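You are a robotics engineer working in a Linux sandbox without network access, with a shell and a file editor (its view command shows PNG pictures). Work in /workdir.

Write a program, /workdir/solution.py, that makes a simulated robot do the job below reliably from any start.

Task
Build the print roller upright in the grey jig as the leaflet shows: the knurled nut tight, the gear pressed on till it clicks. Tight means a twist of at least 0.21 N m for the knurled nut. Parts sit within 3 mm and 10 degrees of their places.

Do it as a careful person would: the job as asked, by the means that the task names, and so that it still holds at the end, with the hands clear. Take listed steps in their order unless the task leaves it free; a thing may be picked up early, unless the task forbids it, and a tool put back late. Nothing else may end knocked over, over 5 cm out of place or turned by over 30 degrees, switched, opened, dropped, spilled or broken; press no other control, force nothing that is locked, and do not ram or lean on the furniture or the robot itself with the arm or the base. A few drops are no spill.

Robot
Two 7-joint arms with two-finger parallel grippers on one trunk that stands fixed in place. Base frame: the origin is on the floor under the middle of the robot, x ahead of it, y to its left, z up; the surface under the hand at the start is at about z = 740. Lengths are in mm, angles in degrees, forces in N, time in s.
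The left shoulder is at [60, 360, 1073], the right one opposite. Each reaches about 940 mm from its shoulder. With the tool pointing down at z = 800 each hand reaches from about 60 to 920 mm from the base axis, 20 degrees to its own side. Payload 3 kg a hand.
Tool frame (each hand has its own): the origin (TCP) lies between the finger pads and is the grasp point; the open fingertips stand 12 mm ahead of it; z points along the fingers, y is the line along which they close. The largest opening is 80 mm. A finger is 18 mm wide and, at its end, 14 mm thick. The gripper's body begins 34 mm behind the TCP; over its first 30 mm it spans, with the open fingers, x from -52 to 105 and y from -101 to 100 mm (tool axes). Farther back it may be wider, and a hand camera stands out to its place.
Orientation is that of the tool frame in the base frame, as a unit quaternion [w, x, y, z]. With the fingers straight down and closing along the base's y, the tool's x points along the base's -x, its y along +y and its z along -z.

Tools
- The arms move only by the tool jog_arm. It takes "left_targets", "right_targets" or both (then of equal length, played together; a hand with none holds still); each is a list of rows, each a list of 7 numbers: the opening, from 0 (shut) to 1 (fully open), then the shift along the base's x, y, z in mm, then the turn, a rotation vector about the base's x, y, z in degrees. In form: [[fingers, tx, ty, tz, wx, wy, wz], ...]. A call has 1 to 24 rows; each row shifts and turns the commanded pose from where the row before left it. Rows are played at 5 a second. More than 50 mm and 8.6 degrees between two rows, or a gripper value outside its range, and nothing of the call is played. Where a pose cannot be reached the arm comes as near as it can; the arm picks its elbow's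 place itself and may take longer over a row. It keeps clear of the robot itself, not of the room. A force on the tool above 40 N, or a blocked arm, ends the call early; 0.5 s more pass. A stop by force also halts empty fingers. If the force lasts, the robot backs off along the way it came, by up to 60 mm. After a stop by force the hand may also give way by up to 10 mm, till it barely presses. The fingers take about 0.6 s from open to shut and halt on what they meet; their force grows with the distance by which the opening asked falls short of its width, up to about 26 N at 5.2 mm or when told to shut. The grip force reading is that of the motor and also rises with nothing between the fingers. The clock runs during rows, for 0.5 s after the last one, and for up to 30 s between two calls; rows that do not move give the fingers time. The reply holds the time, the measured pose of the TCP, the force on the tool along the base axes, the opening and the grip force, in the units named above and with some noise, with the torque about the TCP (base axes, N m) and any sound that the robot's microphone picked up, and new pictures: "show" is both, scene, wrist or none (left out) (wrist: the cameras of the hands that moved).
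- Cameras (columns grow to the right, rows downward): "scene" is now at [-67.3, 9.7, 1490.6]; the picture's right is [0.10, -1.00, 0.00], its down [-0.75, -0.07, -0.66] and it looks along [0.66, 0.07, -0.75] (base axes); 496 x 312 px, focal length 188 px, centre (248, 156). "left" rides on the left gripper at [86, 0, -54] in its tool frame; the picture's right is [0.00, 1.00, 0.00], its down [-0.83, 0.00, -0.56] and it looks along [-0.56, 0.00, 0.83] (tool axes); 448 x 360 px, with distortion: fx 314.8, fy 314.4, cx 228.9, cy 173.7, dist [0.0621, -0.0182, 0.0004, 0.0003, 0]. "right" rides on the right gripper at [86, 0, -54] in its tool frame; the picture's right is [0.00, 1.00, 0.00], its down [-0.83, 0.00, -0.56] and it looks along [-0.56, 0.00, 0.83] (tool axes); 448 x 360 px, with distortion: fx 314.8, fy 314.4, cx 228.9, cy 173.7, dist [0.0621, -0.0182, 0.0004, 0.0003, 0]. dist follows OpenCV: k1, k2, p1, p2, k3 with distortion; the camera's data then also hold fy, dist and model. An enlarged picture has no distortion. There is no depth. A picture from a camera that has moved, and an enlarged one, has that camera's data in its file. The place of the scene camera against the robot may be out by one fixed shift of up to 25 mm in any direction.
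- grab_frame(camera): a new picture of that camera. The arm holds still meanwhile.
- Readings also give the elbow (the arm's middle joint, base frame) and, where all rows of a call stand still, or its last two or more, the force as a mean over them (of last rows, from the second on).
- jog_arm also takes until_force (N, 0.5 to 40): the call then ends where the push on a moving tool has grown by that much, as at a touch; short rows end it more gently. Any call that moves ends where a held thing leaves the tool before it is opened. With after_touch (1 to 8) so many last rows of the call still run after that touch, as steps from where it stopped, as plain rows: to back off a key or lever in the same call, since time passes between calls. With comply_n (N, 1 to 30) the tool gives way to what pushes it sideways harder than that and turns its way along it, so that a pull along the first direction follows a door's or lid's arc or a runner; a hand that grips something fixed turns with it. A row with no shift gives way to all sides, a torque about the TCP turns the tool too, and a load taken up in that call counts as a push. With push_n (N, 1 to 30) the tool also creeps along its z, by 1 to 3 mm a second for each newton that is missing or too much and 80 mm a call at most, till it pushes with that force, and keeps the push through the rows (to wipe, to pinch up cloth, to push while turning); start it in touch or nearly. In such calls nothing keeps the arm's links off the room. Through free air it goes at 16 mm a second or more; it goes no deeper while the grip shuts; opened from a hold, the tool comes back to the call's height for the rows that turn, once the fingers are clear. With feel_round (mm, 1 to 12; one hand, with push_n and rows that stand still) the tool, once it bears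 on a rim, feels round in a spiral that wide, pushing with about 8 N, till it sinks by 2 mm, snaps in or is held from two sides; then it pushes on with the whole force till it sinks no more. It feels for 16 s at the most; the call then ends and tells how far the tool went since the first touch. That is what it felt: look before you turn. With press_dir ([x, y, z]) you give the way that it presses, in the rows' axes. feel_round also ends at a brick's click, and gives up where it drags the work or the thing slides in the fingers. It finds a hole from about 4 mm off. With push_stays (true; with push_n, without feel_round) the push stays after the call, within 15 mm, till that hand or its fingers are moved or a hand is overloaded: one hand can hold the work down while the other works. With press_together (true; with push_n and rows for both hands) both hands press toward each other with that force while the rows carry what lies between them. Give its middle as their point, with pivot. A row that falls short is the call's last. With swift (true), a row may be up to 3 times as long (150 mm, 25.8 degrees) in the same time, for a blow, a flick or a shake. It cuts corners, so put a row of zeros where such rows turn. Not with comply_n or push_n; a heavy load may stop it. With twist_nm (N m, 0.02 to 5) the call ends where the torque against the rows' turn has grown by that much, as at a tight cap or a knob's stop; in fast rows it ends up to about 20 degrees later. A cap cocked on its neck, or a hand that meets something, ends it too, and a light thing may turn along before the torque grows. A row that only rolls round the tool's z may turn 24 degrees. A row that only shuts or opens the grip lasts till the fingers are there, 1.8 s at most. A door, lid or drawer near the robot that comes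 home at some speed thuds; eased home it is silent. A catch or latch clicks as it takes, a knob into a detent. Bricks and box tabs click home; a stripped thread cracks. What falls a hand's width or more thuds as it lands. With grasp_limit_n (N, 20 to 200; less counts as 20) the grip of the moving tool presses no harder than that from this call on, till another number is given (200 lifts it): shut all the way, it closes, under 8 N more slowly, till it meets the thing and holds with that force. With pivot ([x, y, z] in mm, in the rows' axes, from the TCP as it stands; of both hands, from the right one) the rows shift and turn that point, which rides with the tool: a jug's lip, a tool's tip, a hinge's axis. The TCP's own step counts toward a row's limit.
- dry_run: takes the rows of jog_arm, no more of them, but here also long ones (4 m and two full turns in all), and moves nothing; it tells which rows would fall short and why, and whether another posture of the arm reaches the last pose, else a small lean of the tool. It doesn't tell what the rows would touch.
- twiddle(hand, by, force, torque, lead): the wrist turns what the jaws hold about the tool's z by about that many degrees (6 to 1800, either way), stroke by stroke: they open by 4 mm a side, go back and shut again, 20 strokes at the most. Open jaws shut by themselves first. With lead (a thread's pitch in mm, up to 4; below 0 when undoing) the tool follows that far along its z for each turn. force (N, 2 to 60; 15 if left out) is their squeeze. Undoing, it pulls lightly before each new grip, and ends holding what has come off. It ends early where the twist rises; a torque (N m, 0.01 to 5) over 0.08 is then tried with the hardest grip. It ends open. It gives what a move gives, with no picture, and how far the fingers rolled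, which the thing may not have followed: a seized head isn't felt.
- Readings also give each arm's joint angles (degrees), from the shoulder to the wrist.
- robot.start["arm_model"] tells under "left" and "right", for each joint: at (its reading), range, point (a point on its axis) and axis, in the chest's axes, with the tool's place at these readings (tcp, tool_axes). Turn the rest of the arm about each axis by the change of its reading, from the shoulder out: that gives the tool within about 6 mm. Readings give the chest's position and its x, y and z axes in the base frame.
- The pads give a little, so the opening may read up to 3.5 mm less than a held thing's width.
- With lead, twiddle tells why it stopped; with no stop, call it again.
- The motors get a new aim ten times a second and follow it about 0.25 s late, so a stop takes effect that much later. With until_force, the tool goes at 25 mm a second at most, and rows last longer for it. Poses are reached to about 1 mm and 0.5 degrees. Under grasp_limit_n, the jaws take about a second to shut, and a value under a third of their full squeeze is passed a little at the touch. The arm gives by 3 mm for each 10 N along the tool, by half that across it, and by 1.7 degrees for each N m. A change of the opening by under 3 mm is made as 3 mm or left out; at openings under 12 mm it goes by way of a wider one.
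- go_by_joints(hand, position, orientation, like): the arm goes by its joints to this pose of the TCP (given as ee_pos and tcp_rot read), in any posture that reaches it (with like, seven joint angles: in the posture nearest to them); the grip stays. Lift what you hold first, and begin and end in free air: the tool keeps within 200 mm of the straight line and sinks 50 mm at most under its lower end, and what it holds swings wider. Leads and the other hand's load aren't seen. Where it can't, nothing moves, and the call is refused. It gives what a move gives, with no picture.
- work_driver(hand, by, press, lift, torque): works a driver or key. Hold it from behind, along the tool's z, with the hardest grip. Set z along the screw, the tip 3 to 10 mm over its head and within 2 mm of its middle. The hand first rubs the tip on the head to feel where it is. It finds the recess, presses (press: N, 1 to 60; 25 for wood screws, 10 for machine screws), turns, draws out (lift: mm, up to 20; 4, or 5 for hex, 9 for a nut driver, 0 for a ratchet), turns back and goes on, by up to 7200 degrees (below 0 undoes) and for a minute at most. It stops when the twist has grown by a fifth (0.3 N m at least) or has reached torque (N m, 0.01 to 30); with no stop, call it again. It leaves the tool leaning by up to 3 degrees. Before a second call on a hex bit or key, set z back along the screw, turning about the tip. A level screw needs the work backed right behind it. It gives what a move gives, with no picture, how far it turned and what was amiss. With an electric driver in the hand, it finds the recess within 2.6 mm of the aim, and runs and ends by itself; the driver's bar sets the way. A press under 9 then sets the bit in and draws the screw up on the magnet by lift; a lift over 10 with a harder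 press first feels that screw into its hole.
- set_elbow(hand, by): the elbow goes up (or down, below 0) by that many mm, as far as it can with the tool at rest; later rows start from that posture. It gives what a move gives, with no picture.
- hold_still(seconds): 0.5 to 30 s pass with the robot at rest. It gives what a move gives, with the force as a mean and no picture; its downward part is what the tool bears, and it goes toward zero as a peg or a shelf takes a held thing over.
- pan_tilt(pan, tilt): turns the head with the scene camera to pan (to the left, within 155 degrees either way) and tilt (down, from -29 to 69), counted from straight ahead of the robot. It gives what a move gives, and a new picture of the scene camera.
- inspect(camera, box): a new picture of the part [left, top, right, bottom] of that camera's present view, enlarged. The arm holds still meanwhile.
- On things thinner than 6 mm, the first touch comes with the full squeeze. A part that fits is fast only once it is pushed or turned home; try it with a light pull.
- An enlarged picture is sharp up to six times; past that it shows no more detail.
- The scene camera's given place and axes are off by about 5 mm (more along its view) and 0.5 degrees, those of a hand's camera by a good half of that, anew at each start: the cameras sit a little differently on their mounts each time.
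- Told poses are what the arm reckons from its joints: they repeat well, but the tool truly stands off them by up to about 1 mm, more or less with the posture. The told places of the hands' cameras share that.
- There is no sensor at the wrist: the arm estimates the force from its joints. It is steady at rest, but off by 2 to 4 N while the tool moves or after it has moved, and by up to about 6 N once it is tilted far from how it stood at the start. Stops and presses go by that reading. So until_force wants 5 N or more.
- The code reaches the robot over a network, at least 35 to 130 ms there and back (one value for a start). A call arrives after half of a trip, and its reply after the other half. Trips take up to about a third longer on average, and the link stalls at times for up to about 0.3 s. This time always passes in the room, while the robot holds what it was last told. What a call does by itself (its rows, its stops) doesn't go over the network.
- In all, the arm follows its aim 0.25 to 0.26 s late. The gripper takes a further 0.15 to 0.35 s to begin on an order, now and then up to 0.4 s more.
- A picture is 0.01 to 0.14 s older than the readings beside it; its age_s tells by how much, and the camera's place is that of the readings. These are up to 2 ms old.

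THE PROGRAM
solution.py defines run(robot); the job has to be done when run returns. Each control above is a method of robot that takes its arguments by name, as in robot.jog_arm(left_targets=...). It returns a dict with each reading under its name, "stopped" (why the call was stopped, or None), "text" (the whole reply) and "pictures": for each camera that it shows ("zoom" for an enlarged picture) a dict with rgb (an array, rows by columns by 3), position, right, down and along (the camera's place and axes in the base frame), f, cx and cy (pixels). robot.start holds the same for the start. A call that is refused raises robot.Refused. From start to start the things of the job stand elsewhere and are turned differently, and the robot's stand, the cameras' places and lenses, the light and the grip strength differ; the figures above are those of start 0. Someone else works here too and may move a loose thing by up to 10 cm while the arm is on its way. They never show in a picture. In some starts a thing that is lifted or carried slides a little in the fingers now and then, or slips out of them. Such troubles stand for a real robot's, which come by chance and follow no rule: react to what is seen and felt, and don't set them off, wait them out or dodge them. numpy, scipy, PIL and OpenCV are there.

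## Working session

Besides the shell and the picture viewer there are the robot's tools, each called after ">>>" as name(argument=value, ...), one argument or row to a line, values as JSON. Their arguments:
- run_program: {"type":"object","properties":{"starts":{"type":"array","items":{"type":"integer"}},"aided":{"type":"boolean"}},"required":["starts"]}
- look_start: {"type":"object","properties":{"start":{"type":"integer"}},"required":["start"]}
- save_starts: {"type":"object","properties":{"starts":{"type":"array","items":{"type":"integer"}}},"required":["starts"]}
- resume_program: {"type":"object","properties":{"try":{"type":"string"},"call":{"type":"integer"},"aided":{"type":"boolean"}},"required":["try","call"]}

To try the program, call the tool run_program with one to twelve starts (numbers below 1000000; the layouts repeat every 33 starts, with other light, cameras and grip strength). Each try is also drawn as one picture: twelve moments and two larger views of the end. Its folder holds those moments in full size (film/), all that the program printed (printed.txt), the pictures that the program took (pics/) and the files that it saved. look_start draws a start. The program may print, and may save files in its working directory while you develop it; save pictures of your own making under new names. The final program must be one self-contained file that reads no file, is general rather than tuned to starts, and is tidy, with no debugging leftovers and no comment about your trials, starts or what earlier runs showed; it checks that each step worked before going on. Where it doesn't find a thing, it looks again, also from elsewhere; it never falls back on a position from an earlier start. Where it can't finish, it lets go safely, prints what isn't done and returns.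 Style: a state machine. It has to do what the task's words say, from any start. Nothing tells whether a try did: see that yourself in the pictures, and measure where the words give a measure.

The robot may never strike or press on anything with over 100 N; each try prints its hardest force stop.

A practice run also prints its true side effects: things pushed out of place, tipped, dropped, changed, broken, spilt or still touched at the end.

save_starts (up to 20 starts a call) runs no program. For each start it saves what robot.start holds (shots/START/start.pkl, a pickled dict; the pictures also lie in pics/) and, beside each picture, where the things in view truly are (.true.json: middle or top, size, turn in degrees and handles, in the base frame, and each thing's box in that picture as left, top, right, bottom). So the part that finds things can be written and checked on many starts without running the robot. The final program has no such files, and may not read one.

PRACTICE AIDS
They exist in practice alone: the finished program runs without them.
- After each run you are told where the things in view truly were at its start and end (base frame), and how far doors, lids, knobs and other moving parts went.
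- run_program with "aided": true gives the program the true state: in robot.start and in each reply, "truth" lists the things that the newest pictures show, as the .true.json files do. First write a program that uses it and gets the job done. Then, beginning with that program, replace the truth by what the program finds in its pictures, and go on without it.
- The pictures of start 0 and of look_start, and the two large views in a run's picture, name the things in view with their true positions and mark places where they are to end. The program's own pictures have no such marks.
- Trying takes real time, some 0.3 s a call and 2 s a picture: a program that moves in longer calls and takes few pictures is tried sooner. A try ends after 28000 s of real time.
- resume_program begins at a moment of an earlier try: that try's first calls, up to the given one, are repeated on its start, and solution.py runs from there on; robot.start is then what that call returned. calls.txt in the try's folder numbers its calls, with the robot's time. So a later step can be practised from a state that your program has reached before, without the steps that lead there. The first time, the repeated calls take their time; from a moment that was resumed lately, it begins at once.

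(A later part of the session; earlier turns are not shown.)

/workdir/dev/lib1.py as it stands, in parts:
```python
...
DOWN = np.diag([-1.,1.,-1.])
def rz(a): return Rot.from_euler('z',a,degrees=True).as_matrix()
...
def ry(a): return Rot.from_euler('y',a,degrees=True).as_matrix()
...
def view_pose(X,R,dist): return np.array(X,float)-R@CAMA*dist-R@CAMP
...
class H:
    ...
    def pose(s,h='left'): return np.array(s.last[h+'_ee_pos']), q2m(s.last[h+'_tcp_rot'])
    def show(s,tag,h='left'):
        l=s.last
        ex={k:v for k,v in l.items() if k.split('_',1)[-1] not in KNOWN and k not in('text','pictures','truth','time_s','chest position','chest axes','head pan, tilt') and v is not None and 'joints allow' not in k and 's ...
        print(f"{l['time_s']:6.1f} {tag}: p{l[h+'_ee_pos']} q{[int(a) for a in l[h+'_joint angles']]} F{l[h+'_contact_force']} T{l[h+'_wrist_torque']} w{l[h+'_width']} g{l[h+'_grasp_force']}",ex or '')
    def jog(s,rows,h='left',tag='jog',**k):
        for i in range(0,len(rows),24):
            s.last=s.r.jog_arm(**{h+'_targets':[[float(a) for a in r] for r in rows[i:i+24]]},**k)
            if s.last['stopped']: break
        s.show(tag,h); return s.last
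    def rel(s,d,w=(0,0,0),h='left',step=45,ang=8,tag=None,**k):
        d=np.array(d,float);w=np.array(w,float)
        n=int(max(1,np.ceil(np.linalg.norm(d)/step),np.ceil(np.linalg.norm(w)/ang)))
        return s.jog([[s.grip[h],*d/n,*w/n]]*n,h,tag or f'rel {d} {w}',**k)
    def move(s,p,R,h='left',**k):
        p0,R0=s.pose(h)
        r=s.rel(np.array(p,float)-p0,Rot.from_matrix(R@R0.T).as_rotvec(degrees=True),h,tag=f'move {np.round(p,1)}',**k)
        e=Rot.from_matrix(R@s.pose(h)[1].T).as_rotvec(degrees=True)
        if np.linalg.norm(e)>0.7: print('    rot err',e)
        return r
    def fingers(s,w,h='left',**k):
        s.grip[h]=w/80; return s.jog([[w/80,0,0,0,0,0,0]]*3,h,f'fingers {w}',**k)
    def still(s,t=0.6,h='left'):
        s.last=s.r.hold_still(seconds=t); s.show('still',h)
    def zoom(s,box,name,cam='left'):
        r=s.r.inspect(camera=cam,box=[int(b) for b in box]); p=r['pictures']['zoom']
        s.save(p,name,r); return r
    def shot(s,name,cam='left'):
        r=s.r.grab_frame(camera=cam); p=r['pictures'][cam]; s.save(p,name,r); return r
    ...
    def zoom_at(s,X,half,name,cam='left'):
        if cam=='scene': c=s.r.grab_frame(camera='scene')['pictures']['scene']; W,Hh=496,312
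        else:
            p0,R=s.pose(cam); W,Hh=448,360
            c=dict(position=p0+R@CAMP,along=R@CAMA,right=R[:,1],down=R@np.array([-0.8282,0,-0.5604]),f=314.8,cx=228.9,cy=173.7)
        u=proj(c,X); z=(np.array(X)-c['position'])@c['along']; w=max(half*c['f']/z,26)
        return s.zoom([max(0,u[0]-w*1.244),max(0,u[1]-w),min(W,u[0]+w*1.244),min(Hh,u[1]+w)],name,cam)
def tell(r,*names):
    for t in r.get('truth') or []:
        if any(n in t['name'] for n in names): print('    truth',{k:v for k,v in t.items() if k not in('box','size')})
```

View /workdir/dev/a.png

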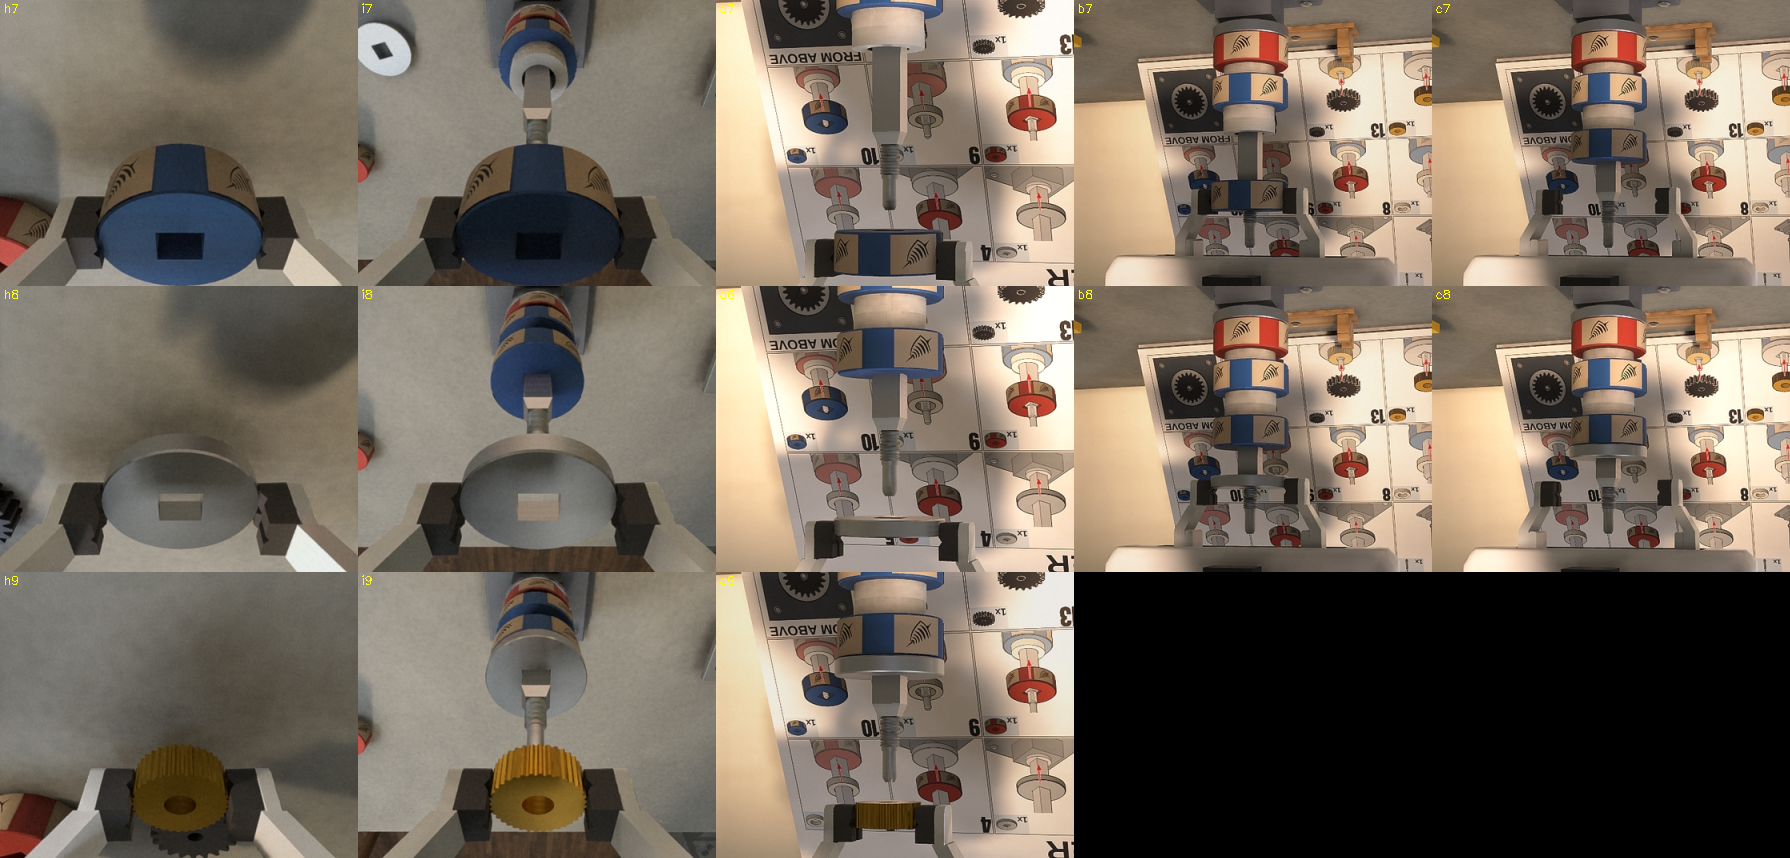

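```bash
cd /workdir && cat dev/lib1.py > solution.py; cat >> solution.py <<'EOF'
def lean(az,th): return rz(az)@ry(-th)@rz(180)@DOWN
def run(robot):
    h=H(robot,0)
    J=np.array([765,135.])
    tell(h.zoom_at([*J,915],40,'a','right'),'nut','bearer','ring')
    h.move([765,134.6,940],lean(90,0)); h.still()
    h.rel([0,0,-36],step=2,until_force=6); tell(h.zoom_at([*J,915],40,'b','right'),'nut')
    h.zoom_at(h.pose()[0],45,'c')
EOF
```

```text
(no output)
```

>>> resume_program(
  try="019_start0",
  call=241,
  aided=true,
)

```text
start 0: the program ran to its end; ended at 357 s after 6 calls; force stops 0; side effects: pr nut is still touched; picture: runs/020_start0/film.png
truly, at the start (base frame, mm): square spindle middle [763.0, 270.0, 769.0], turned 0.0 degrees; bearer disc middle [618.0, 109.0, 744.0], turned -75.0 degrees; red print ring middle [591.0, -108.0, 750.0], turned -66.0 degrees; white spacer middle [698.0, 13.0, 744.0], turned -93.0 degrees; blue print ring middle [400.0, 153.0, 750.0], turned 72.0 degrees; white spacer middle [443.0, 328.0, 744.0], turned -161.0 degrees; red print ring middle [658.0, 202.0, 750.0], turned 61.0 degrees; white spacer middle [871.0, 250.0, 744.0], turned -33.0 degrees; blue print ring middle [878.0, 150.0, 750.0], turned -6.0 degrees; bearer disc middle [558.0, 208.0, 744.0], turned 97.0 degrees; knurled nut middle [474.0, 44.0, 746.0], turned 86.0 degrees; black drive gear middle [532.0, 51.0, 745.0], turned -94.0 degrees; leaflet middle [727.0, 413.0, 873.0], turned 1.0 degrees
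truly, at the end (base frame, mm): square spindle middle [765.0, 135.0, 840.0], turned 0.0 degrees; bearer disc middle [766.0, 135.0, 894.0], turned -90.0 degrees; red print ring middle [765.0, 134.0, 851.0], turned -91.0 degrees; white spacer middle [766.0, 135.0, 808.0], turned -112.0 degrees; blue print ring middle [766.0, 135.0, 823.0], turned 0.0 degrees; white spacer middle [765.0, 135.0, 837.0], turned 105.0 degrees; red print ring middle [765.0, 134.0, 794.0], turned 0.0 degrees; white spacer middle [765.0, 135.0, 866.0], turned -15.0 degrees; blue print ring middle [765.0, 134.0, 880.0], turned 0.0 degrees; bearer disc middle [765.0, 135.0, 780.0], turned 90.0 degrees; knurled nut middle [765.0, 135.0, 914.0], turned -8.0 degrees; black drive gear middle [532.0, 51.0, 745.0], turned -94.0 degrees; yellow delivery plate middle [987.0, 175.0, 758.0], turned 0.0 degrees; feed table middle [987.0, 83.0, 757.0], turned 0.0 degrees; leaflet middle [727.0, 416.0, 873.0], turned 1.0 degrees; tall white bearing middle [1087.0, 106.0, 759.0], turned -1.0 degrees
    truth {'name': 'bearer disc', 'centre': [765.0, 135.0, 894.0], 'yaw': -90.0, 'tilt': 0, 'foot_top_z': [890.0, 898.0]}
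    truth {'name': 'red print ring', 'centre': [765.0, 134.0, 851.0], 'yaw': -91.0, 'tilt': 0, 'foot_top_z': [841.0, 861.0]}
    truth {'name': 'blue print ring', 'centre': [765.0, 135.0, 823.0], 'yaw': 1.0, 'tilt': 0, 'foot_top_z': [813.0, 833.0]}
    truth {'name': 'red print ring', 'centre': [765.0, 135.0, 794.0], 'yaw': 0.0, 'tilt': 0, 'foot_top_z': [784.0, 804.0]}
    truth {'name': 'blue print ring', 'centre': [764.0, 134.0, 880.0], 'yaw': 0.0, 'tilt': 0, 'foot_top_z': [870.0, 890.0]}
    truth {'name': 'bearer disc', 'centre': [765.0, 135.0, 780.0], 'yaw': 90.0, 'tilt': 0, 'foot_top_z': [776.0, 784.0]}
    truth {'name': 'knurled nut', 'centre': [766.0, 136.0, 946.0], 'yaw': -4.0, 'tilt': 0, 'foot_top_z': [939.0, 952.0]}
    truth {'name': 'tall white bearing', 'centre': [1087.0, 106.0, 759.0], 'yaw': -1.0, 'tilt': 0, 'foot_top_z': [740.0, 778.0]}
 352.8 move [765.  134.6 940. ]: p[765.2, 134.2, 940.0] q[1, 44, 23, 74, -18, 64, -63] F[-2.1, 0.8, -0.5] T[-0.07, 0.0, -0.01] w31.3 g26.4 
 353.9 still: p[765.3, 134.4, 940.1] q[1, 44, 23, 74, -18, 64, -63] F[-2.2, 0.5, -0.6] T[-0.03, 0.0, -0.01] w31.3 g26.1 {'left_mean force': [-2.13, 0.56, -0.53]}
 357.3 rel [  0.   0. -36.] [0. 0. 0.]: p[765.4, 134.0, 920.2] q[1, 46, 22, 75, -18, 62, -63] F[-1.2, 0.1, -0.1] T[0.0, 0.06, -0.03] w31.3 g26.4 {'stopped': "stopped in row 14 (left hand): the force on the tool changed by as much as was asked; the commanded pose now lies on the row's line, as far along as the tool got"}
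    truth {'name': 'knurled nut', 'centre': [765.0, 135.0, 914.0], 'yaw': -8.0, 'tilt': 0, 'foot_top_z': [908.0, 920.0]}
```

```bash
cd /workdir && tail -1 runs/020_start0/calls.txt; cat dev/lib1.py > solution.py; cat >> solution.py <<'EOF'
def lean(az,th): return rz(az)@ry(-th)@rz(180)@DOWN
def run(robot):
    h=H(robot,0)
    J=np.array([765,135.])
    for i in range(5):
        h.last=robot.twiddle(hand='left',by=540,force=15,torque=0.3,lead=2); h.show('tw')
        tell(h.zoom_at([*J,915],30,f'b{i}','right'),'nut','spindle')
    print(h.last['text'])
EOF
```

```text
247 357.4 s inspect
```

>>> resume_program(
  try="020_start0",
  call=247,
  aided=true,
)

```text
start 0: the program ran to its end; ended at 576 s after 10 calls; force stops 0; side effects: none; picture: runs/021_start0/film.png
truly, at the start (base frame, mm): square spindle middle [763.0, 270.0, 769.0], turned 0.0 degrees; bearer disc middle [618.0, 109.0, 744.0], turned -75.0 degrees; red print ring middle [591.0, -108.0, 750.0], turned -66.0 degrees; white spacer middle [698.0, 13.0, 744.0], turned -93.0 degrees; blue print ring middle [400.0, 153.0, 750.0], turned 72.0 degrees; white spacer middle [443.0, 328.0, 744.0], turned -161.0 degrees; red print ring middle [658.0, 202.0, 750.0], turned 61.0 degrees; white spacer middle [871.0, 250.0, 744.0], turned -33.0 degrees; blue print ring middle [878.0, 150.0, 750.0], turned -6.0 degrees; bearer disc middle [558.0, 208.0, 744.0], turned 97.0 degrees; knurled nut middle [474.0, 44.0, 746.0], turned 86.0 degrees; black drive gear middle [532.0, 51.0, 745.0], turned -94.0 degrees; leaflet middle [727.0, 413.0, 873.0], turned 1.0 degrees
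truly, at the end (base frame, mm): square spindle middle [765.0, 135.0, 840.0], turned -2.0 degrees; bearer disc middle [765.0, 135.0, 895.0], turned -95.0 degrees; red print ring middle [765.0, 135.0, 852.0], turned -94.0 degrees; white spacer middle [766.0, 135.0, 808.0], turned -115.0 degrees; blue print ring middle [765.0, 135.0, 823.0], turned -3.0 degrees; white spacer middle [765.0, 136.0, 837.0], turned 102.0 degrees; red print ring middle [765.0, 135.0, 794.0], turned -2.0 degrees; white spacer middle [765.0, 135.0, 866.0], turned -20.0 degrees; blue print ring middle [765.0, 135.0, 881.0], turned -5.0 degrees; bearer disc middle [765.0, 135.0, 780.0], turned 88.0 degrees; knurled nut middle [765.0, 135.0, 905.0], turned -45.0 degrees; black drive gear middle [532.0, 51.0, 745.0], turned -94.0 degrees; yellow delivery plate middle [987.0, 175.0, 758.0], turned 0.0 degrees; feed table middle [987.0, 83.0, 757.0], turned 0.0 degrees; leaflet middle [727.0, 416.0, 873.0], turned 1.0 degrees; tall white bearing middle [1087.0, 106.0, 759.0], turned -1.0 degrees
135.0, 840.0], 'yaw': -4.0, 'tilt': 0, 'foot_top_z': [750.0, 930.0]}
    truth {'name': 'knurled nut', 'centre': [765.0, 135.0, 909.0], 'yaw': -4.0, 'tilt': 0, 'foot_top_z': [903.0, 915.0]}
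 482.5 tw: p[763.8, 135.0, 915.3] q[7, 43, 14, 78, -12, 57, -66] F[-2.1, -1.0, -1.0] T[0.1, -0.09, 0.09] w48.6 g0.1 {'left_mean force': [-1.86, -0.98, -0.47], 'fingers rolled': 540.0, 'strokes': 5}
    truth {'name': 'square spindle', 'centre': [765.0, 135.0, 840.0], 'yaw': -3.0, 'tilt': 0, 'foot_top_z': [750.0, 930.0]}
    truth {'name': 'knurled nut', 'centre': [765.0, 135.0, 907.0], 'yaw': 175.0, 'tilt': 0, 'foot_top_z': [901.0, 913.0]}
 524.5 tw: p[764.1, 134.7, 913.2] q[7, 43, 14, 79, -12, 56, -66] F[-1.4, -0.2, -0.9] T[0.02, -0.11, 0.06] w48.6 g0.1 {'left_mean force': [-1.38, -0.03, -0.94], 'fingers rolled': 540.0, 'strokes': 5}
    truth {'name': 'square spindle', 'centre': [765.0, 135.0, 840.0], 'yaw': -4.0, 'tilt': 0, 'foot_top_z': [750.0, 930.0]}
    truth {'name': 'knurled nut', 'centre': [765.0, 135.0, 905.0], 'yaw': -6.0, 'tilt': 0, 'foot_top_z': [899.0, 911.0]}
 576.4 tw: p[764.5, 135.0, 913.5] q[6, 44, 15, 78, -13, 57, -68] F[-1.8, -0.3, -1.1] T[0.06, -0.29, 0.09] w48.9 g0.0 {'stopped': 'the twist at the wrist rose to the torque asked for', 'left_mean force': [-1.7, -0.19, -1.19], 'fingers rolled': 421.0, 'strokes': 6}
    truth {'name': 'square spindle', 'centre': [765.0, 135.0, 840.0], 'yaw': -2.0, 'tilt': 0, 'foot_top_z': [750.0, 930.0]}
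    truth {'name': 'knurled nut', 'centre': [765.0, 135.0, 905.0], 'yaw': -45.0, 'tilt': 0, 'foot_top_z': [899.0, 911.0]}
time_s: 576.4
left_ee_pos: [764.5, 135.0, 913.5]
left_tcp_rot: [0.01, 0.728, 0.686, 0.011]
left_contact_force: [-1.8, -0.3, -1.1]
left_mean force: [-1.7, -0.19, -1.19]
left_wrist_torque: [0.06, -0.29, 0.09]
left_width: 48.9
left_grasp_force: 0.0
left_joint angles: [6.7, 44.0, 15.1, 78.4, -13.0, 57.7, -68.9]
left_elbow: [332.0, 306.0, 1244.9]
right_ee_pos: [665.7, -234.5, 950.6]
right_tcp_rot: [0.336, -0.552, 0.719, 0.257]
right_contact_force: [-0.3, -1.6, 1.5]
right_mean force: [-0.33, -1.64, 1.51]
right_wrist_torque: [0.05, -0.14, 0.01]
right_width: 79.9
right_grasp_force: 0.1
right_joint angles: [28.1, 21.2, -28.1, 117.7, 77.1, 58.7, -125.7]
right_elbow: [238.9, -309.0, 1341.0]
chest position: [-0.0, -0.2, 1073.0]
chest axes: [[1.0, 0.0, 0.0], [0.0, 1.0, 0.0], [0.0, 0.0, 1.0]]
head pan, tilt: [5.7, 48.6]
fingers rolled: 421.0
strokes: 6
stopped: the twist at the wrist rose to the torque asked for
```

```bash
cd /workdir && grep -v "^[a-z]" runs/021_start0/printed.txt | head -6 | cut -c1-250; cat dev/lib1.py > solution.py; cat >> solution.py <<'EOF'
def lean(az,th): return rz(az)@ry(-th)@rz(180)@DOWN
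def run(robot):
    h=H(robot,48/80)
    J=np.array([765,135.])
    show=h.show; h.show=lambda *a:0
    def st(tag):
        r=h.zoom_at([*J,915],30,f'b','right'); T={t['name']:t for t in r['truth']}
        print(tag,h.last['left_ee_pos'],h.last['left_joint angles'][6],h.last['left_wrist_torque'][2],h.last['left_contact_force'],T['knurled nut']['yaw'],T['knurled nut']['foot_top_z'],T['square spindle']['yaw'],h.last.get('heard'),h.last['stopped'])
    for k in range(3):
        h.rel([0,0,0],[0,0,180 if k else 90]); h.fingers(0); st('g')
        for i in range(12):
            h.jog([[0,0,0,0,0,0,-5]]*3+[[0]*7]*2); st(i)
        h.fingers(48)
EOF
```

```text
 398.4 tw: p[765.1, 134.9, 918.2] q[5, 44, 17, 76, -14, 60, -65] F[-1.6, -0.1, -0.8] T[0.08, -0.08, 0.1] w48.6 g0.0 {'left_mean force': [-1.52, -0.13, -0.8], 'fingers rolled': 540.0, 'strokes': 5}
    truth {'name': 'square spindle', 'centre': [765.0, 135.0, 840.0], 'yaw': -4.0, 'tilt': 0, 'foot_top_z': [750.0, 930.0]}
    truth {'name': 'knurled nut', 'centre': [765.0, 135.0, 912.0], 'yaw': 176.0, 'tilt': 0, 'foot_top_z': [906.0, 918.0]}
 440.5 tw: p[764.9, 134.8, 916.2] q[7, 44, 15, 77, -13, 59, -66] F[-1.8, -0.7, -1.4] T[0.06, -0.11, 0.06] w48.6 g0.0 {'left_mean force': [-1.72, -0.67, -1.23], 'fingers rolled': 540.0, 'strokes': 5}
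    truth {'name': 'square spindle', 'centre': [765.0, 135.0, 840.0], 'yaw': -4.0, 'tilt': 0, 'foot_top_z': [750.0, 930.0]}
    truth {'name': 'knurled nut', 'centre': [765.0, 135.0, 909.0], 'yaw': -4.0, 'tilt': 0, 'foot_top_z': [903.0, 915.0]}
```

>>> resume_program(
  try="021_start0",
  call=255,
  aided=true,
)

```text
start 0: the program ran to its end; ended at 605 s after 84 calls; force stops 0; side effects: none; picture: runs/022_start0/film.png
truly, at the start (base frame, mm): square spindle middle [763.0, 270.0, 769.0], turned 0.0 degrees; bearer disc middle [618.0, 109.0, 744.0], turned -75.0 degrees; red print ring middle [591.0, -108.0, 750.0], turned -66.0 degrees; white spacer middle [698.0, 13.0, 744.0], turned -93.0 degrees; blue print ring middle [400.0, 153.0, 750.0], turned 72.0 degrees; white spacer middle [443.0, 328.0, 744.0], turned -161.0 degrees; red print ring middle [658.0, 202.0, 750.0], turned 61.0 degrees; white spacer middle [871.0, 250.0, 744.0], turned -33.0 degrees; blue print ring middle [878.0, 150.0, 750.0], turned -6.0 degrees; bearer disc middle [558.0, 208.0, 744.0], turned 97.0 degrees; knurled nut middle [474.0, 44.0, 746.0], turned 86.0 degrees; black drive gear middle [532.0, 51.0, 745.0], turned -94.0 degrees; leaflet middle [727.0, 413.0, 873.0], turned 1.0 degrees
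truly, at the end (base frame, mm): square spindle middle [765.0, 135.0, 840.0], turned -4.0 degrees; bearer disc middle [765.0, 135.0, 895.0], turned -99.0 degrees; red print ring middle [765.0, 135.0, 852.0], turned -97.0 degrees; white spacer middle [766.0, 135.0, 808.0], turned -118.0 degrees; blue print ring middle [765.0, 135.0, 823.0], turned -5.0 degrees; white spacer middle [765.0, 136.0, 837.0], turned 99.0 degrees; red print ring middle [765.0, 135.0, 794.0], turned -5.0 degrees; white spacer middle [766.0, 135.0, 866.0], turned -23.0 degrees; blue print ring middle [765.0, 135.0, 881.0], turned -8.0 degrees; bearer disc middle [765.0, 135.0, 780.0], turned 85.0 degrees; knurled nut middle [765.0, 135.0, 905.0], turned -55.0 degrees; black drive gear middle [532.0, 51.0, 745.0], turned -94.0 degrees; yellow delivery plate middle [987.0, 175.0, 758.0], turned 0.0 degrees; feed table middle [987.0, 83.0, 757.0], turned 0.0 degrees; leaflet middle [727.0, 416.0, 873.0], turned 1.0 degrees; tall white bearing middle [1087.0, 106.0, 759.0], turned -1.0 degrees
e None
10 [764.1, 134.6, 913.6] -136.8 0.32 [-1.9, 1.5, -1.7] -52.0 [899.0, 911.0] -4.0 None None
11 [764.2, 134.8, 913.6] -151.4 0.12 [-1.2, 2.7, -1.6] -51.0 [899.0, 911.0] -4.0 None None
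g [764.1, 134.4, 913.4] 18.4 0.06 [-0.9, 0.2, -0.3] -51.0 [899.0, 911.0] -4.0 None None
0 [764.1, 134.4, 913.5] 4.8 0.23 [-1.4, 0.0, -1.1] -52.0 [899.0, 911.0] -4.0 None None
1 [764.1, 134.8, 913.5] -9.5 0.13 [-1.0, 0.9, 0.0] -52.0 [899.0, 911.0] -4.0 None None
2 [764.3, 134.8, 913.6] -23.1 0.32 [-1.3, 0.2, -1.0] -53.0 [899.0, 911.0] -4.0 None None
3 [764.4, 134.5, 913.6] -37.4 0.14 [-1.8, 0.0, 0.2] -52.0 [899.0, 911.0] -4.0 None None
4 [764.5, 134.4, 913.4] -51.4 0.41 [-0.5, 1.0, -1.3] -53.0 [899.0, 911.0] -4.0 None None
5 [764.3, 134.6, 913.3] -65.9 0.2 [-1.2, -0.9, -0.4] -53.0 [899.0, 911.0] -4.0 None None
6 [764.1, 134.7, 913.4] -79.3 0.4 [0.1, 0.3, -1.0] -53.0 [899.0, 911.0] -4.0 None None
7 [764.0, 134.4, 913.5] -94.3 0.11 [0.0, 0.4, -0.4] -53.0 [899.0, 911.0] -4.0 None None
8 [763.5, 134.6, 913.5] -108.1 0.31 [-0.2, -0.9, 0.2] -54.0 [899.0, 911.0] -4.0 None None
9 [763.5, 134.6, 913.6] -122.8 0.09 [-0.3, -0.5, 0.1] -53.0 [899.0, 911.0] -4.0 None None
10 [763.3, 134.7, 913.7] -136.6 0.43 [-3.2, 1.8, -0.4] -54.0 [899.0, 911.0] -4.0 None None
11 [763.6, 134.9, 913.9] -151.1 0.21 [-1.7, 2.9, -0.7] -54.0 [899.0, 911.0] -4.0 None None
g [763.6, 134.8, 913.7] 18.5 0.12 [-1.2, 0.3, -0.8] -53.0 [899.0, 911.0] -4.0 None None
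0 [763.8, 134.9, 913.8] 4.8 0.43 [-2.1, 0.7, -0.9] -54.0 [899.0, 911.0] -4.0 None None
1 [763.8, 134.9, 913.9] -9.3 0.16 [-1.3, 0.2, -1.0] -54.0 [899.0, 911.0] -4.0 None None
2 [763.9, 134.9, 913.7] -22.9 0.54 [-1.2, 1.1, -0.8] -55.0 [899.0, 911.0] -4.0 None None
3 [764.0, 134.7, 913.7] -37.3 0.18 [-0.6, -0.4, -0.7] -54.0 [899.0, 911.0] -4.0 None None
4 [764.3, 134.7, 913.7] -51.1 0.44 [0.2, 1.5, -1.4] -55.0 [899.0, 911.0] -4.0 None None
5 [764.3, 134.7, 913.6] -65.5 0.16 [-0.2, 0.2, -1.2] -55.0 [899.0, 911.0] -4.0 None None
6 [763.9, 134.5, 913.7] -79.3 0.4 [1.0, -2.6, -0.7] -55.0 [899.0, 911.0] -4.0 None None
7 [764.1, 134.8, 913.7] -93.9 0.13 [-1.7, -1.2, 0.5] -55.0 [899.0, 911.0] -4.0 None None
8 [763.5, 134.5, 913.7] -107.8 0.4 [-0.7, -0.1, 0.5] -55.0 [899.0, 911.0] -4.0 None None
9 [763.7, 134.7, 913.8] -122.5 0.22 [-1.4, 0.0, -0.5] -55.0 [899.0, 911.0] -4.0 None None
10 [763.8, 135.0, 913.9] -136.5 0.42 [-2.5, -0.2, 1.2] -56.0 [899.0, 911.0] -4.0 None None
11 [763.8, 135.0, 913.7] -151.1 0.15 [-1.4, 2.4, -0.3] -56.0 [899.0, 911.0] -4.0 None None
```

```bash
cd /workdir && head -13 runs/022_start0/printed.txt; cat dev/lib1.py > solution.py; cat >> solution.py <<'EOF'
def lean(az,th): return rz(az)@ry(-th)@rz(180)@DOWN
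def run(robot):
    h=H(robot,64/80)
    J=np.array([765,135.]); R=lean(90,0); c=(532,51); zt=753
    h.rel([0,0,70]); h.move([*c,980],R); h.move([*c,zt+25],R); h.move([*c,zt],R,until_force=8,step=3); h.fingers(0)
    h.rel([0,0,20]); tell(h.zoom_at(h.pose()[0],45,f'h'),'gear')
    h.rel([0,0,180],step=20); h.move([*J,950],R); h.still(); tell(h.zoom_at([*J,925],30,f'a','right'),'gear')
    h.zoom_at(h.pose()[0],45,f'i')
    h.rel([0,0,-30],step=2,until_force=6); tell(h.zoom_at([*J,925],30,'b','right'),'gear')
    for i in range(12):
        h.jog([[0,0,0,-1,0,0,0]]+[[0]*7]*2); tell(h.zoom_at([*J,925],30,f'c{i}','right'),'gear')
        if h.last['left_contact_force'][2]>28: break
EOF
```

```text
g [764.1, 134.8, 912.9] 18.0 0.09 [-1.6, 0.2, 0.2] -6.0 [899.0, 911.0] -4.0 None None
0 [764.1, 134.9, 912.8] 4.2 0.23 [-3.0, 2.0, -0.4] -21.0 [899.0, 911.0] -4.0 None None
1 [763.8, 135.2, 912.9] -9.8 0.15 [-0.8, 1.5, -0.8] -36.0 [899.0, 911.0] -4.0 None None
2 [763.8, 135.1, 912.9] -23.7 0.1 [-1.6, 0.7, 0.0] -41.0 [899.0, 911.0] -4.0 None None
3 [763.9, 135.1, 912.8] -37.5 0.28 [-1.1, 1.1, -1.5] -44.0 [899.0, 911.0] -4.0 None None
4 [764.4, 134.7, 912.9] -51.5 0.28 [-0.6, 0.1, -1.5] -50.0 [899.0, 911.0] -4.0 None None
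5 [763.9, 134.9, 912.9] -66.1 0.1 [0.1, 0.3, -0.7] -50.0 [899.0, 911.0] -4.0 None None
6 [764.0, 134.8, 913.0] -80.0 0.24 [-1.6, 0.1, -2.2] -51.0 [899.0, 911.0] -4.0 None None
7 [763.9, 134.6, 913.1] -94.1 0.12 [-0.2, 0.3, -1.8] -50.0 [899.0, 911.0] -4.0 None None
8 [764.0, 134.6, 913.3] -108.4 0.26 [-0.5, 0.2, -1.6] -51.0 [899.0, 911.0] -4.0 None None
9 [763.9, 134.5, 913.5] -122.8 0.13 [-1.3, -0.1, -1.1] -51.0 [899.0, 911.0] -4.0 None None
10 [764.1, 134.6, 913.6] -136.8 0.32 [-1.9, 1.5, -1.7] -52.0 [899.0, 911.0] -4.0 None None
11 [764.2, 134.8, 913.6] -151.4 0.12 [-1.2, 2.7, -1.6] -51.0 [899.0, 911.0] -4.0 None None
```

>>> resume_program(
  try="021_start0",
  call=257,
  aided=true,
)

```text
start 0: the program ran to its end; ended at 610 s after 38 calls; force stops 0; side effects: pr gear is still touched; picture: runs/023_start0/film.png
truly, at the start (base frame, mm): square spindle middle [763.0, 270.0, 769.0], turned 0.0 degrees; bearer disc middle [618.0, 109.0, 744.0], turned -75.0 degrees; red print ring middle [591.0, -108.0, 750.0], turned -66.0 degrees; white spacer middle [698.0, 13.0, 744.0], turned -93.0 degrees; blue print ring middle [400.0, 153.0, 750.0], turned 72.0 degrees; white spacer middle [443.0, 328.0, 744.0], turned -161.0 degrees; red print ring middle [658.0, 202.0, 750.0], turned 61.0 degrees; white spacer middle [871.0, 250.0, 744.0], turned -33.0 degrees; blue print ring middle [878.0, 150.0, 750.0], turned -6.0 degrees; bearer disc middle [558.0, 208.0, 744.0], turned 97.0 degrees; knurled nut middle [474.0, 44.0, 746.0], turned 86.0 degrees; black drive gear middle [532.0, 51.0, 745.0], turned -94.0 degrees; leaflet middle [727.0, 413.0, 873.0], turned 1.0 degrees
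truly, at the end (base frame, mm): square spindle middle [766.0, 135.0, 840.0], turned -2.0 degrees; bearer disc middle [766.0, 135.0, 895.0], turned -95.0 degrees; red print ring middle [766.0, 135.0, 852.0], turned -94.0 degrees; white spacer middle [766.0, 135.0, 808.0], turned -115.0 degrees; blue print ring middle [766.0, 135.0, 823.0], turned -2.0 degrees; white spacer middle [765.0, 136.0, 837.0], turned 102.0 degrees; red print ring middle [765.0, 135.0, 794.0], turned -2.0 degrees; white spacer middle [766.0, 135.0, 866.0], turned -19.0 degrees; blue print ring middle [766.0, 135.0, 881.0], turned -5.0 degrees; bearer disc middle [765.0, 135.0, 780.0], turned 88.0 degrees; knurled nut middle [766.0, 135.0, 905.0], turned -45.0 degrees; black drive gear middle [766.0, 135.0, 921.0], turned -93.0 degrees; yellow delivery plate middle [987.0, 175.0, 758.0], turned 0.0 degrees; feed table middle [987.0, 83.0, 757.0], turned 0.0 degrees; leaflet middle [727.0, 416.0, 873.0], turned 1.0 degrees; tall white bearing middle [1087.0, 106.0, 759.0], turned -1.0 degrees
 0.02, 0.09] w43.2 g25.7 {'left_mean force': [-0.72, 0.49, 5.9]}
    truth {'name': 'black drive gear', 'centre': [766.0, 135.0, 922.0], 'yaw': -93.0, 'tilt': 0, 'foot_top_z': [916.0, 927.0]}
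 600.8 jog: p[766.0, 134.6, 929.4] q[6, 44, 16, 74, -12, 62, -66] F[-1.8, 1.3, 7.4] T[-0.12, 0.06, 0.08] w43.2 g26.4 {'left_mean force': [-1.72, 1.25, 7.44]}
    truth {'name': 'black drive gear', 'centre': [766.0, 135.0, 922.0], 'yaw': -93.0, 'tilt': 0, 'foot_top_z': [916.0, 927.0]}
 602.0 jog: p[765.5, 134.8, 929.3] q[6, 44, 16, 75, -12, 62, -66] F[-1.2, 0.4, 8.8] T[-0.12, 0.0, 0.08] w43.2 g25.5 {'left_mean force': [-1.19, 0.32, 8.95]}
    truth {'name': 'black drive gear', 'centre': [766.0, 135.0, 922.0], 'yaw': -93.0, 'tilt': 0, 'foot_top_z': [916.0, 927.0]}
 603.3 jog: p[766.2, 134.6, 929.2] q[6, 44, 16, 74, -12, 62, -66] F[-2.1, 1.0, 10.6] T[-0.04, 0.09, 0.08] w43.2 g26.1 {'left_mean force': [-2.03, 1.16, 10.73]}
    truth {'name': 'black drive gear', 'centre': [766.0, 135.0, 922.0], 'yaw': -93.0, 'tilt': 0, 'foot_top_z': [916.0, 927.0]}
 604.5 jog: p[765.8, 134.8, 929.2] q[6, 44, 16, 75, -12, 62, -66] F[-1.8, 0.3, 11.9] T[-0.06, 0.05, 0.05] w43.2 g26.2 {'left_mean force': [-1.88, 0.43, 11.92]}
    truth {'name': 'black drive gear', 'centre': [766.0, 135.0, 922.0], 'yaw': -93.0, 'tilt': 0, 'foot_top_z': [916.0, 927.0]}
 605.7 jog: p[765.8, 134.6, 929.1] q[6, 44, 16, 75, -12, 62, -66] F[-1.9, 1.3, 13.4] T[-0.03, 0.05, 0.06] w43.2 g25.6 {'left_mean force': [-1.81, 1.42, 13.41]}
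    truth {'name': 'black drive gear', 'centre': [766.0, 135.0, 922.0], 'yaw': -93.0, 'tilt': 0, 'foot_top_z': [916.0, 927.0]}
 606.9 jog: p[765.7, 134.7, 929.1] q[6, 44, 16, 75, -12, 62, -66] F[-1.8, 0.6, 14.8] T[-0.06, 0.06, 0.05] w43.2 g25.9 {'left_mean force': [-1.89, 0.62, 14.91]}
    truth {'name': 'black drive gear', 'centre': [766.0, 135.0, 922.0], 'yaw': -93.0, 'tilt': 0, 'foot_top_z': [916.0, 927.0]}
 608.1 jog: p[766.1, 134.6, 929.0] q[6, 44, 16, 75, -12, 62, -66] F[-2.1, 0.9, 16.1] T[-0.06, 0.08, 0.05] w43.2 g25.6 {'left_mean force': [-2.15, 1.26, 16.24]}
    truth {'name': 'black drive gear', 'centre': [766.0, 135.0, 922.0], 'yaw': -93.0, 'tilt': 0, 'foot_top_z': [916.0, 927.0]}
 609.4 jog: p[766.2, 134.9, 927.9] q[6, 44, 16, 75, -12, 62, -66] F[-2.7, 1.1, 16.6] T[-0.11, 0.06, 0.03] w43.2 g26.1 {'left_mean force': [-2.63, 1.09, 16.55], 'heard': 'snap'}
    truth {'name': 'black drive gear', 'centre': [766.0, 135.0, 921.0], 'yaw': -93.0, 'tilt': 0, 'foot_top_z': [915.0, 926.0]}
```

```bash
cd /workdir && head -14 runs/023_start0/printed.txt | cut -c1-220; cat dev/lib1.py > solution.py; cat >> solution.py <<'EOF'
def lean(az,th): return rz(az)@ry(-th)@rz(180)@DOWN
def run(robot):
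    h=H(robot,48/80)
    J=np.array([765,135.])
    show=h.show; h.show=lambda *a:0
    def st(tag):
        r=h.zoom_at([*J,915],30,f'b','right'); T={t['name']:t for t in r['truth']}
        print(tag,h.last['left_ee_pos'],h.last['left_joint angles'][6],h.last['left_wrist_torque'][2],T['knurled nut']['yaw'],T['square spindle']['yaw'],[t['yaw'] for t in r['truth'] if 'disc' in t['name']],h.last.get('heard'),h.last['stopped'],h.last.get('fingers rolled'),h.last.get('strokes'))
    for tq in (0.1,0.15,0.21,0.25,0.3,0.35,0.4,0.5,0.6,0.8):
        h.last=robot.twiddle(hand='left',by=360,force=30,torque=tq,lead=1.5); st(tq)
EOF
```

```text
 577.4 rel [ 0.  0. 70.] [0. 0. 0.]: p[764.5, 134.3, 982.9] q[6, 39, 16, 75, -11, 65, -69] F[-0.3, -0.3, -0.9] T[0.04, 0.02, -0.06] w64.0 g0.0 
 579.3 move [532  51 980]: p[531.1, 51.1, 980.4] q[10, 9, 23, 121, -5, 49, -52] F[-1.8, 0.4, -1.4] T[-0.04, -0.11, 0.01] w64.0 g0.1 
 580.8 move [532  51 778]: p[532.6, 51.3, 778.1] q[16, 33, 15, 122, -18, 26, -43] F[-1.3, -0.3, 0.0] T[-0.04, -0.06, 0.01] w64.0 g0.2 
 583.2 move [532  51 753]: p[531.9, 51.1, 752.9] q[17, 36, 14, 120, -20, 24, -43] F[-1.1, 0.3, -0.6] T[0.04, 0.0, 0.17] w64.0 g0.1 
 585.2 fingers 0: p[531.9, 51.1, 752.9] q[17, 36, 14, 120, -20, 24, -43] F[-1.1, 0.2, -0.8] T[0.06, -0.02, 0.18] w43.2 g26.2 {'left_mean force': [-1.16, 0.28, -0.74]}
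 586.0 rel [ 0.  0. 20.] [0. 0. 0.]: p[531.4, 51.5, 771.6] q[16, 34, 15, 121, -19, 26, -43] F[-1.0, -0.5, -1.3] T[0.03, 0.05, 0.03] w43.7 g0.1 
    truth {'name': 'black drive gear', 'centre': [532.0, 52.0, 764.0], 'yaw': -94.0, 'tilt': 0, 'foot_top_z': [759.0, 770.0]}
 588.4 rel [  0.   0. 180.] [0. 0. 0.]: p[531.8, 51.0, 953.3] q[9, 12, 24, 122, -6, 46, -52] F[-1.3, -0.8, -1.1] T[0.08, -0.05, -0.01] w43.2 g26.0 
 590.2 move [765. 135. 950.]: p[765.5, 134.5, 949.7] q[6, 43, 16, 73, -12, 64, -66] F[-1.6, -0.7, -0.7] T[0.0, -0.15, 0.04] w43.2 g25.4 
 591.3 still: p[765.0, 134.7, 949.5] q[6, 43, 16, 74, -12, 64, -66] F[-1.1, -0.2, -1.3] T[-0.05, -0.09, 0.1] w43.2 g25.7 {'left_mean force': [-1.09, -0.26, -1.16]}
    truth {'name': 'black drive gear', 'centre': [765.0, 135.0, 942.0], 'yaw': -93.0, 'tilt': 0, 'foot_top_z': [937.0, 948.0]}
 594.8 rel [  0.   0. -30.] [0. 0. 0.]: p[765.5, 134.7, 929.5] q[6, 44, 16, 74, -12, 62, -66] F[-0.6, 0.6, -0.6] T[-0.06, 0.03, 0.11] w43.2 g25.5 {'stopped': "stopped in row 14 (left hand): the force on the tool changed 
    truth {'name': 'black drive gear', 'centre': [765.0, 135.0, 922.0], 'yaw': -93.0, 'tilt': 0, 'foot_top_z': [916.0, 928.0]}
 596.0 jog: p[765.5, 134.7, 929.5] q[6, 44, 16, 74, -12, 62, -66] F[-0.6, 0.6, 1.2] T[-0.06, 0.01, 0.11] w43.2 g26.0 {'left_mean force': [-0.78, 0.58, 1.0]}
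```

>>> resume_program(
  try="021_start0",
  call=255,
  aided=true,
)

```text
start 0: the program ran to its end; ended at 718 s after 20 calls; force stops 0; side effects: none; picture: runs/024_start0/film.png
truly, at the start (base frame, mm): square spindle middle [763.0, 270.0, 769.0], turned 0.0 degrees; bearer disc middle [618.0, 109.0, 744.0], turned -75.0 degrees; red print ring middle [591.0, -108.0, 750.0], turned -66.0 degrees; white spacer middle [698.0, 13.0, 744.0], turned -93.0 degrees; blue print ring middle [400.0, 153.0, 750.0], turned 72.0 degrees; white spacer middle [443.0, 328.0, 744.0], turned -161.0 degrees; red print ring middle [658.0, 202.0, 750.0], turned 61.0 degrees; white spacer middle [871.0, 250.0, 744.0], turned -33.0 degrees; blue print ring middle [878.0, 150.0, 750.0], turned -6.0 degrees; bearer disc middle [558.0, 208.0, 744.0], turned 97.0 degrees; knurled nut middle [474.0, 44.0, 746.0], turned 86.0 degrees; black drive gear middle [532.0, 51.0, 745.0], turned -94.0 degrees; leaflet middle [727.0, 413.0, 873.0], turned 1.0 degrees
truly, at the end (base frame, mm): square spindle middle [765.0, 135.0, 840.0], turned -4.0 degrees; bearer disc middle [765.0, 135.0, 895.0], turned -99.0 degrees; red print ring middle [765.0, 135.0, 852.0], turned -97.0 degrees; white spacer middle [766.0, 135.0, 808.0], turned -117.0 degrees; blue print ring middle [765.0, 135.0, 823.0], turned -5.0 degrees; white spacer middle [765.0, 136.0, 837.0], turned 99.0 degrees; red print ring middle [765.0, 135.0, 794.0], turned -4.0 degrees; white spacer middle [766.0, 135.0, 866.0], turned -22.0 degrees; blue print ring middle [765.0, 135.0, 881.0], turned -8.0 degrees; bearer disc middle [765.0, 135.0, 780.0], turned 86.0 degrees; knurled nut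 middle [765.0, 135.0, 905.0], turned -56.0 degrees; black drive gear middle [532.0, 51.0, 745.0], turned -94.0 degrees; yellow delivery plate middle [987.0, 175.0, 758.0], turned 0.0 degrees; feed table middle [987.0, 83.0, 757.0], turned 0.0 degrees; leaflet middle [727.0, 416.0, 873.0], turned 1.0 degrees; tall white bearing middle [1087.0, 106.0, 759.0], turned -1.0 degrees
0.1 [764.8, 134.8, 913.1] -79.0 0.08 -21.0 -2.0 [-92.0, 89.0] None the twist at the wrist rose to the torque asked for 2.0 2
0.15 [764.7, 134.6, 913.2] -89.6 0.07 -34.0 0.0 [-91.0, 90.0] None the twist at the wrist rose to the torque asked for 2.0 2
0.21 [764.7, 134.4, 913.1] -102.2 0.0 -40.0 -2.0 [-94.0, 88.0] None the twist at the wrist rose to the torque asked for 2.0 2
0.25 [764.7, 134.6, 912.9] -121.7 0.09 -44.0 -2.0 [-94.0, 88.0] None the twist at the wrist rose to the torque asked for 12.0 2
0.3 [764.5, 134.8, 912.8] -130.6 0.19 -48.0 -2.0 [-94.0, 88.0] None the twist at the wrist rose to the torque asked for 2.0 2
0.35 [764.6, 134.8, 913.1] -102.2 0.01 -49.0 -1.0 [-94.0, 88.0] None the twist at the wrist rose to the torque asked for 28.0 2
0.4 [764.6, 134.8, 913.5] -103.0 0.03 -50.0 -2.0 [-95.0, 88.0] None the twist at the wrist rose to the torque asked for 56.0 2
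0.5 [764.3, 134.9, 913.9] -102.2 -0.04 -54.0 -4.0 [-99.0, 86.0] None None 360.0 4
0.6 [763.6, 133.7, 914.3] -101.7 0.05 -56.0 -4.0 [-99.0, 86.0] None None 360.0 4
0.8 [763.7, 134.5, 914.2] -100.4 0.14 -56.0 -4.0 [-99.0, 86.0] None None 360.0 4
```

```bash
cd /workdir && cat dev/lib1.py > solution.py; cat >> solution.py <<'EOF'
def lean(az,th): return rz(az)@ry(-th)@rz(180)@DOWN
def quat(R): q=Rot.from_matrix(R).as_quat(); return [float(q[3]),*map(float,q[:3])]
def run(robot):
    h=H(robot,1); T={}; idx={}
    def save(p,name,r):
        for t in r.get('truth') or []: T[(t['name'],tuple(t['centre']))]=t
        cv2.imwrite(name+'.png',np.ascontiguousarray(p['rgb'][:,:,::-1])); d={k:v for k,v in p.items() if k!='rgb'}
        d['truth']=r.get('truth'); d['tcp']=h.pose(); d['rtcp']=h.pose('right'); d['w']=h.last['left_width']; idx[name]=d
    h.save=save; h.show=lambda *a,**k: (h.last['stopped'] or 'reach' in h.last['text']) and print(a,h.last['stopped'],[l for l in h.last['text'].split('\n') if 'reach' in l])
    for t in robot.start['truth']: T[(t['name'],tuple(t['centre']))]=t
    h.still(); h.zoom([0,248,140,360],'rfl','right'); h.zoom([308,248,448,360],'rfr','right')
    h.move([450,-450,1100],DOWN,'right')
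    h.move([*h.pose()[0][:2],1080],DOWN)
    h.move([660,200,1070],lean(180,15)); h.still(); h.shot('s')
    h.zoom([0,248,140,360],'fl'); h.zoom([308,248,448,360],'fr')
    h.fingers(40); h.still(); h.zoom([80,248,220,360],'gl'); h.zoom([238,248,378,360],'gr')
    h.fingers(0); h.still(); h.zoom([160,248,300,360],'c'); print('grip',h.last['left_grasp_force']); h.fingers(80)
    S=np.array([k[1] for k in T if 'spindle' in k[0]][-1]); J=S+[2,-135,1]
    def look(X,R,d,name,half):
        h.move(view_pose(X,R,d),R); h.still(0.7); h.zoom_at(X,half,name)
    look(J,lean(270,10),260,'j0',55)
    look(J,lean(230,35),170,'j1',50)
    look(J,lean(180,0),170,'j2',50)
    look(J,lean(90,0),160,'j3',50)
    look(J,lean(90,30),160,'j4',50)
    look(J,lean(20,35),160,'j5',50)
    look(J,lean(40,25),300,'j6',55)
    look(J,lean(90,-15),220,'j7',55)
    pickle.dump((idx,T),open('idx.pkl','wb'))
EOF
```

```text
(no output)
```

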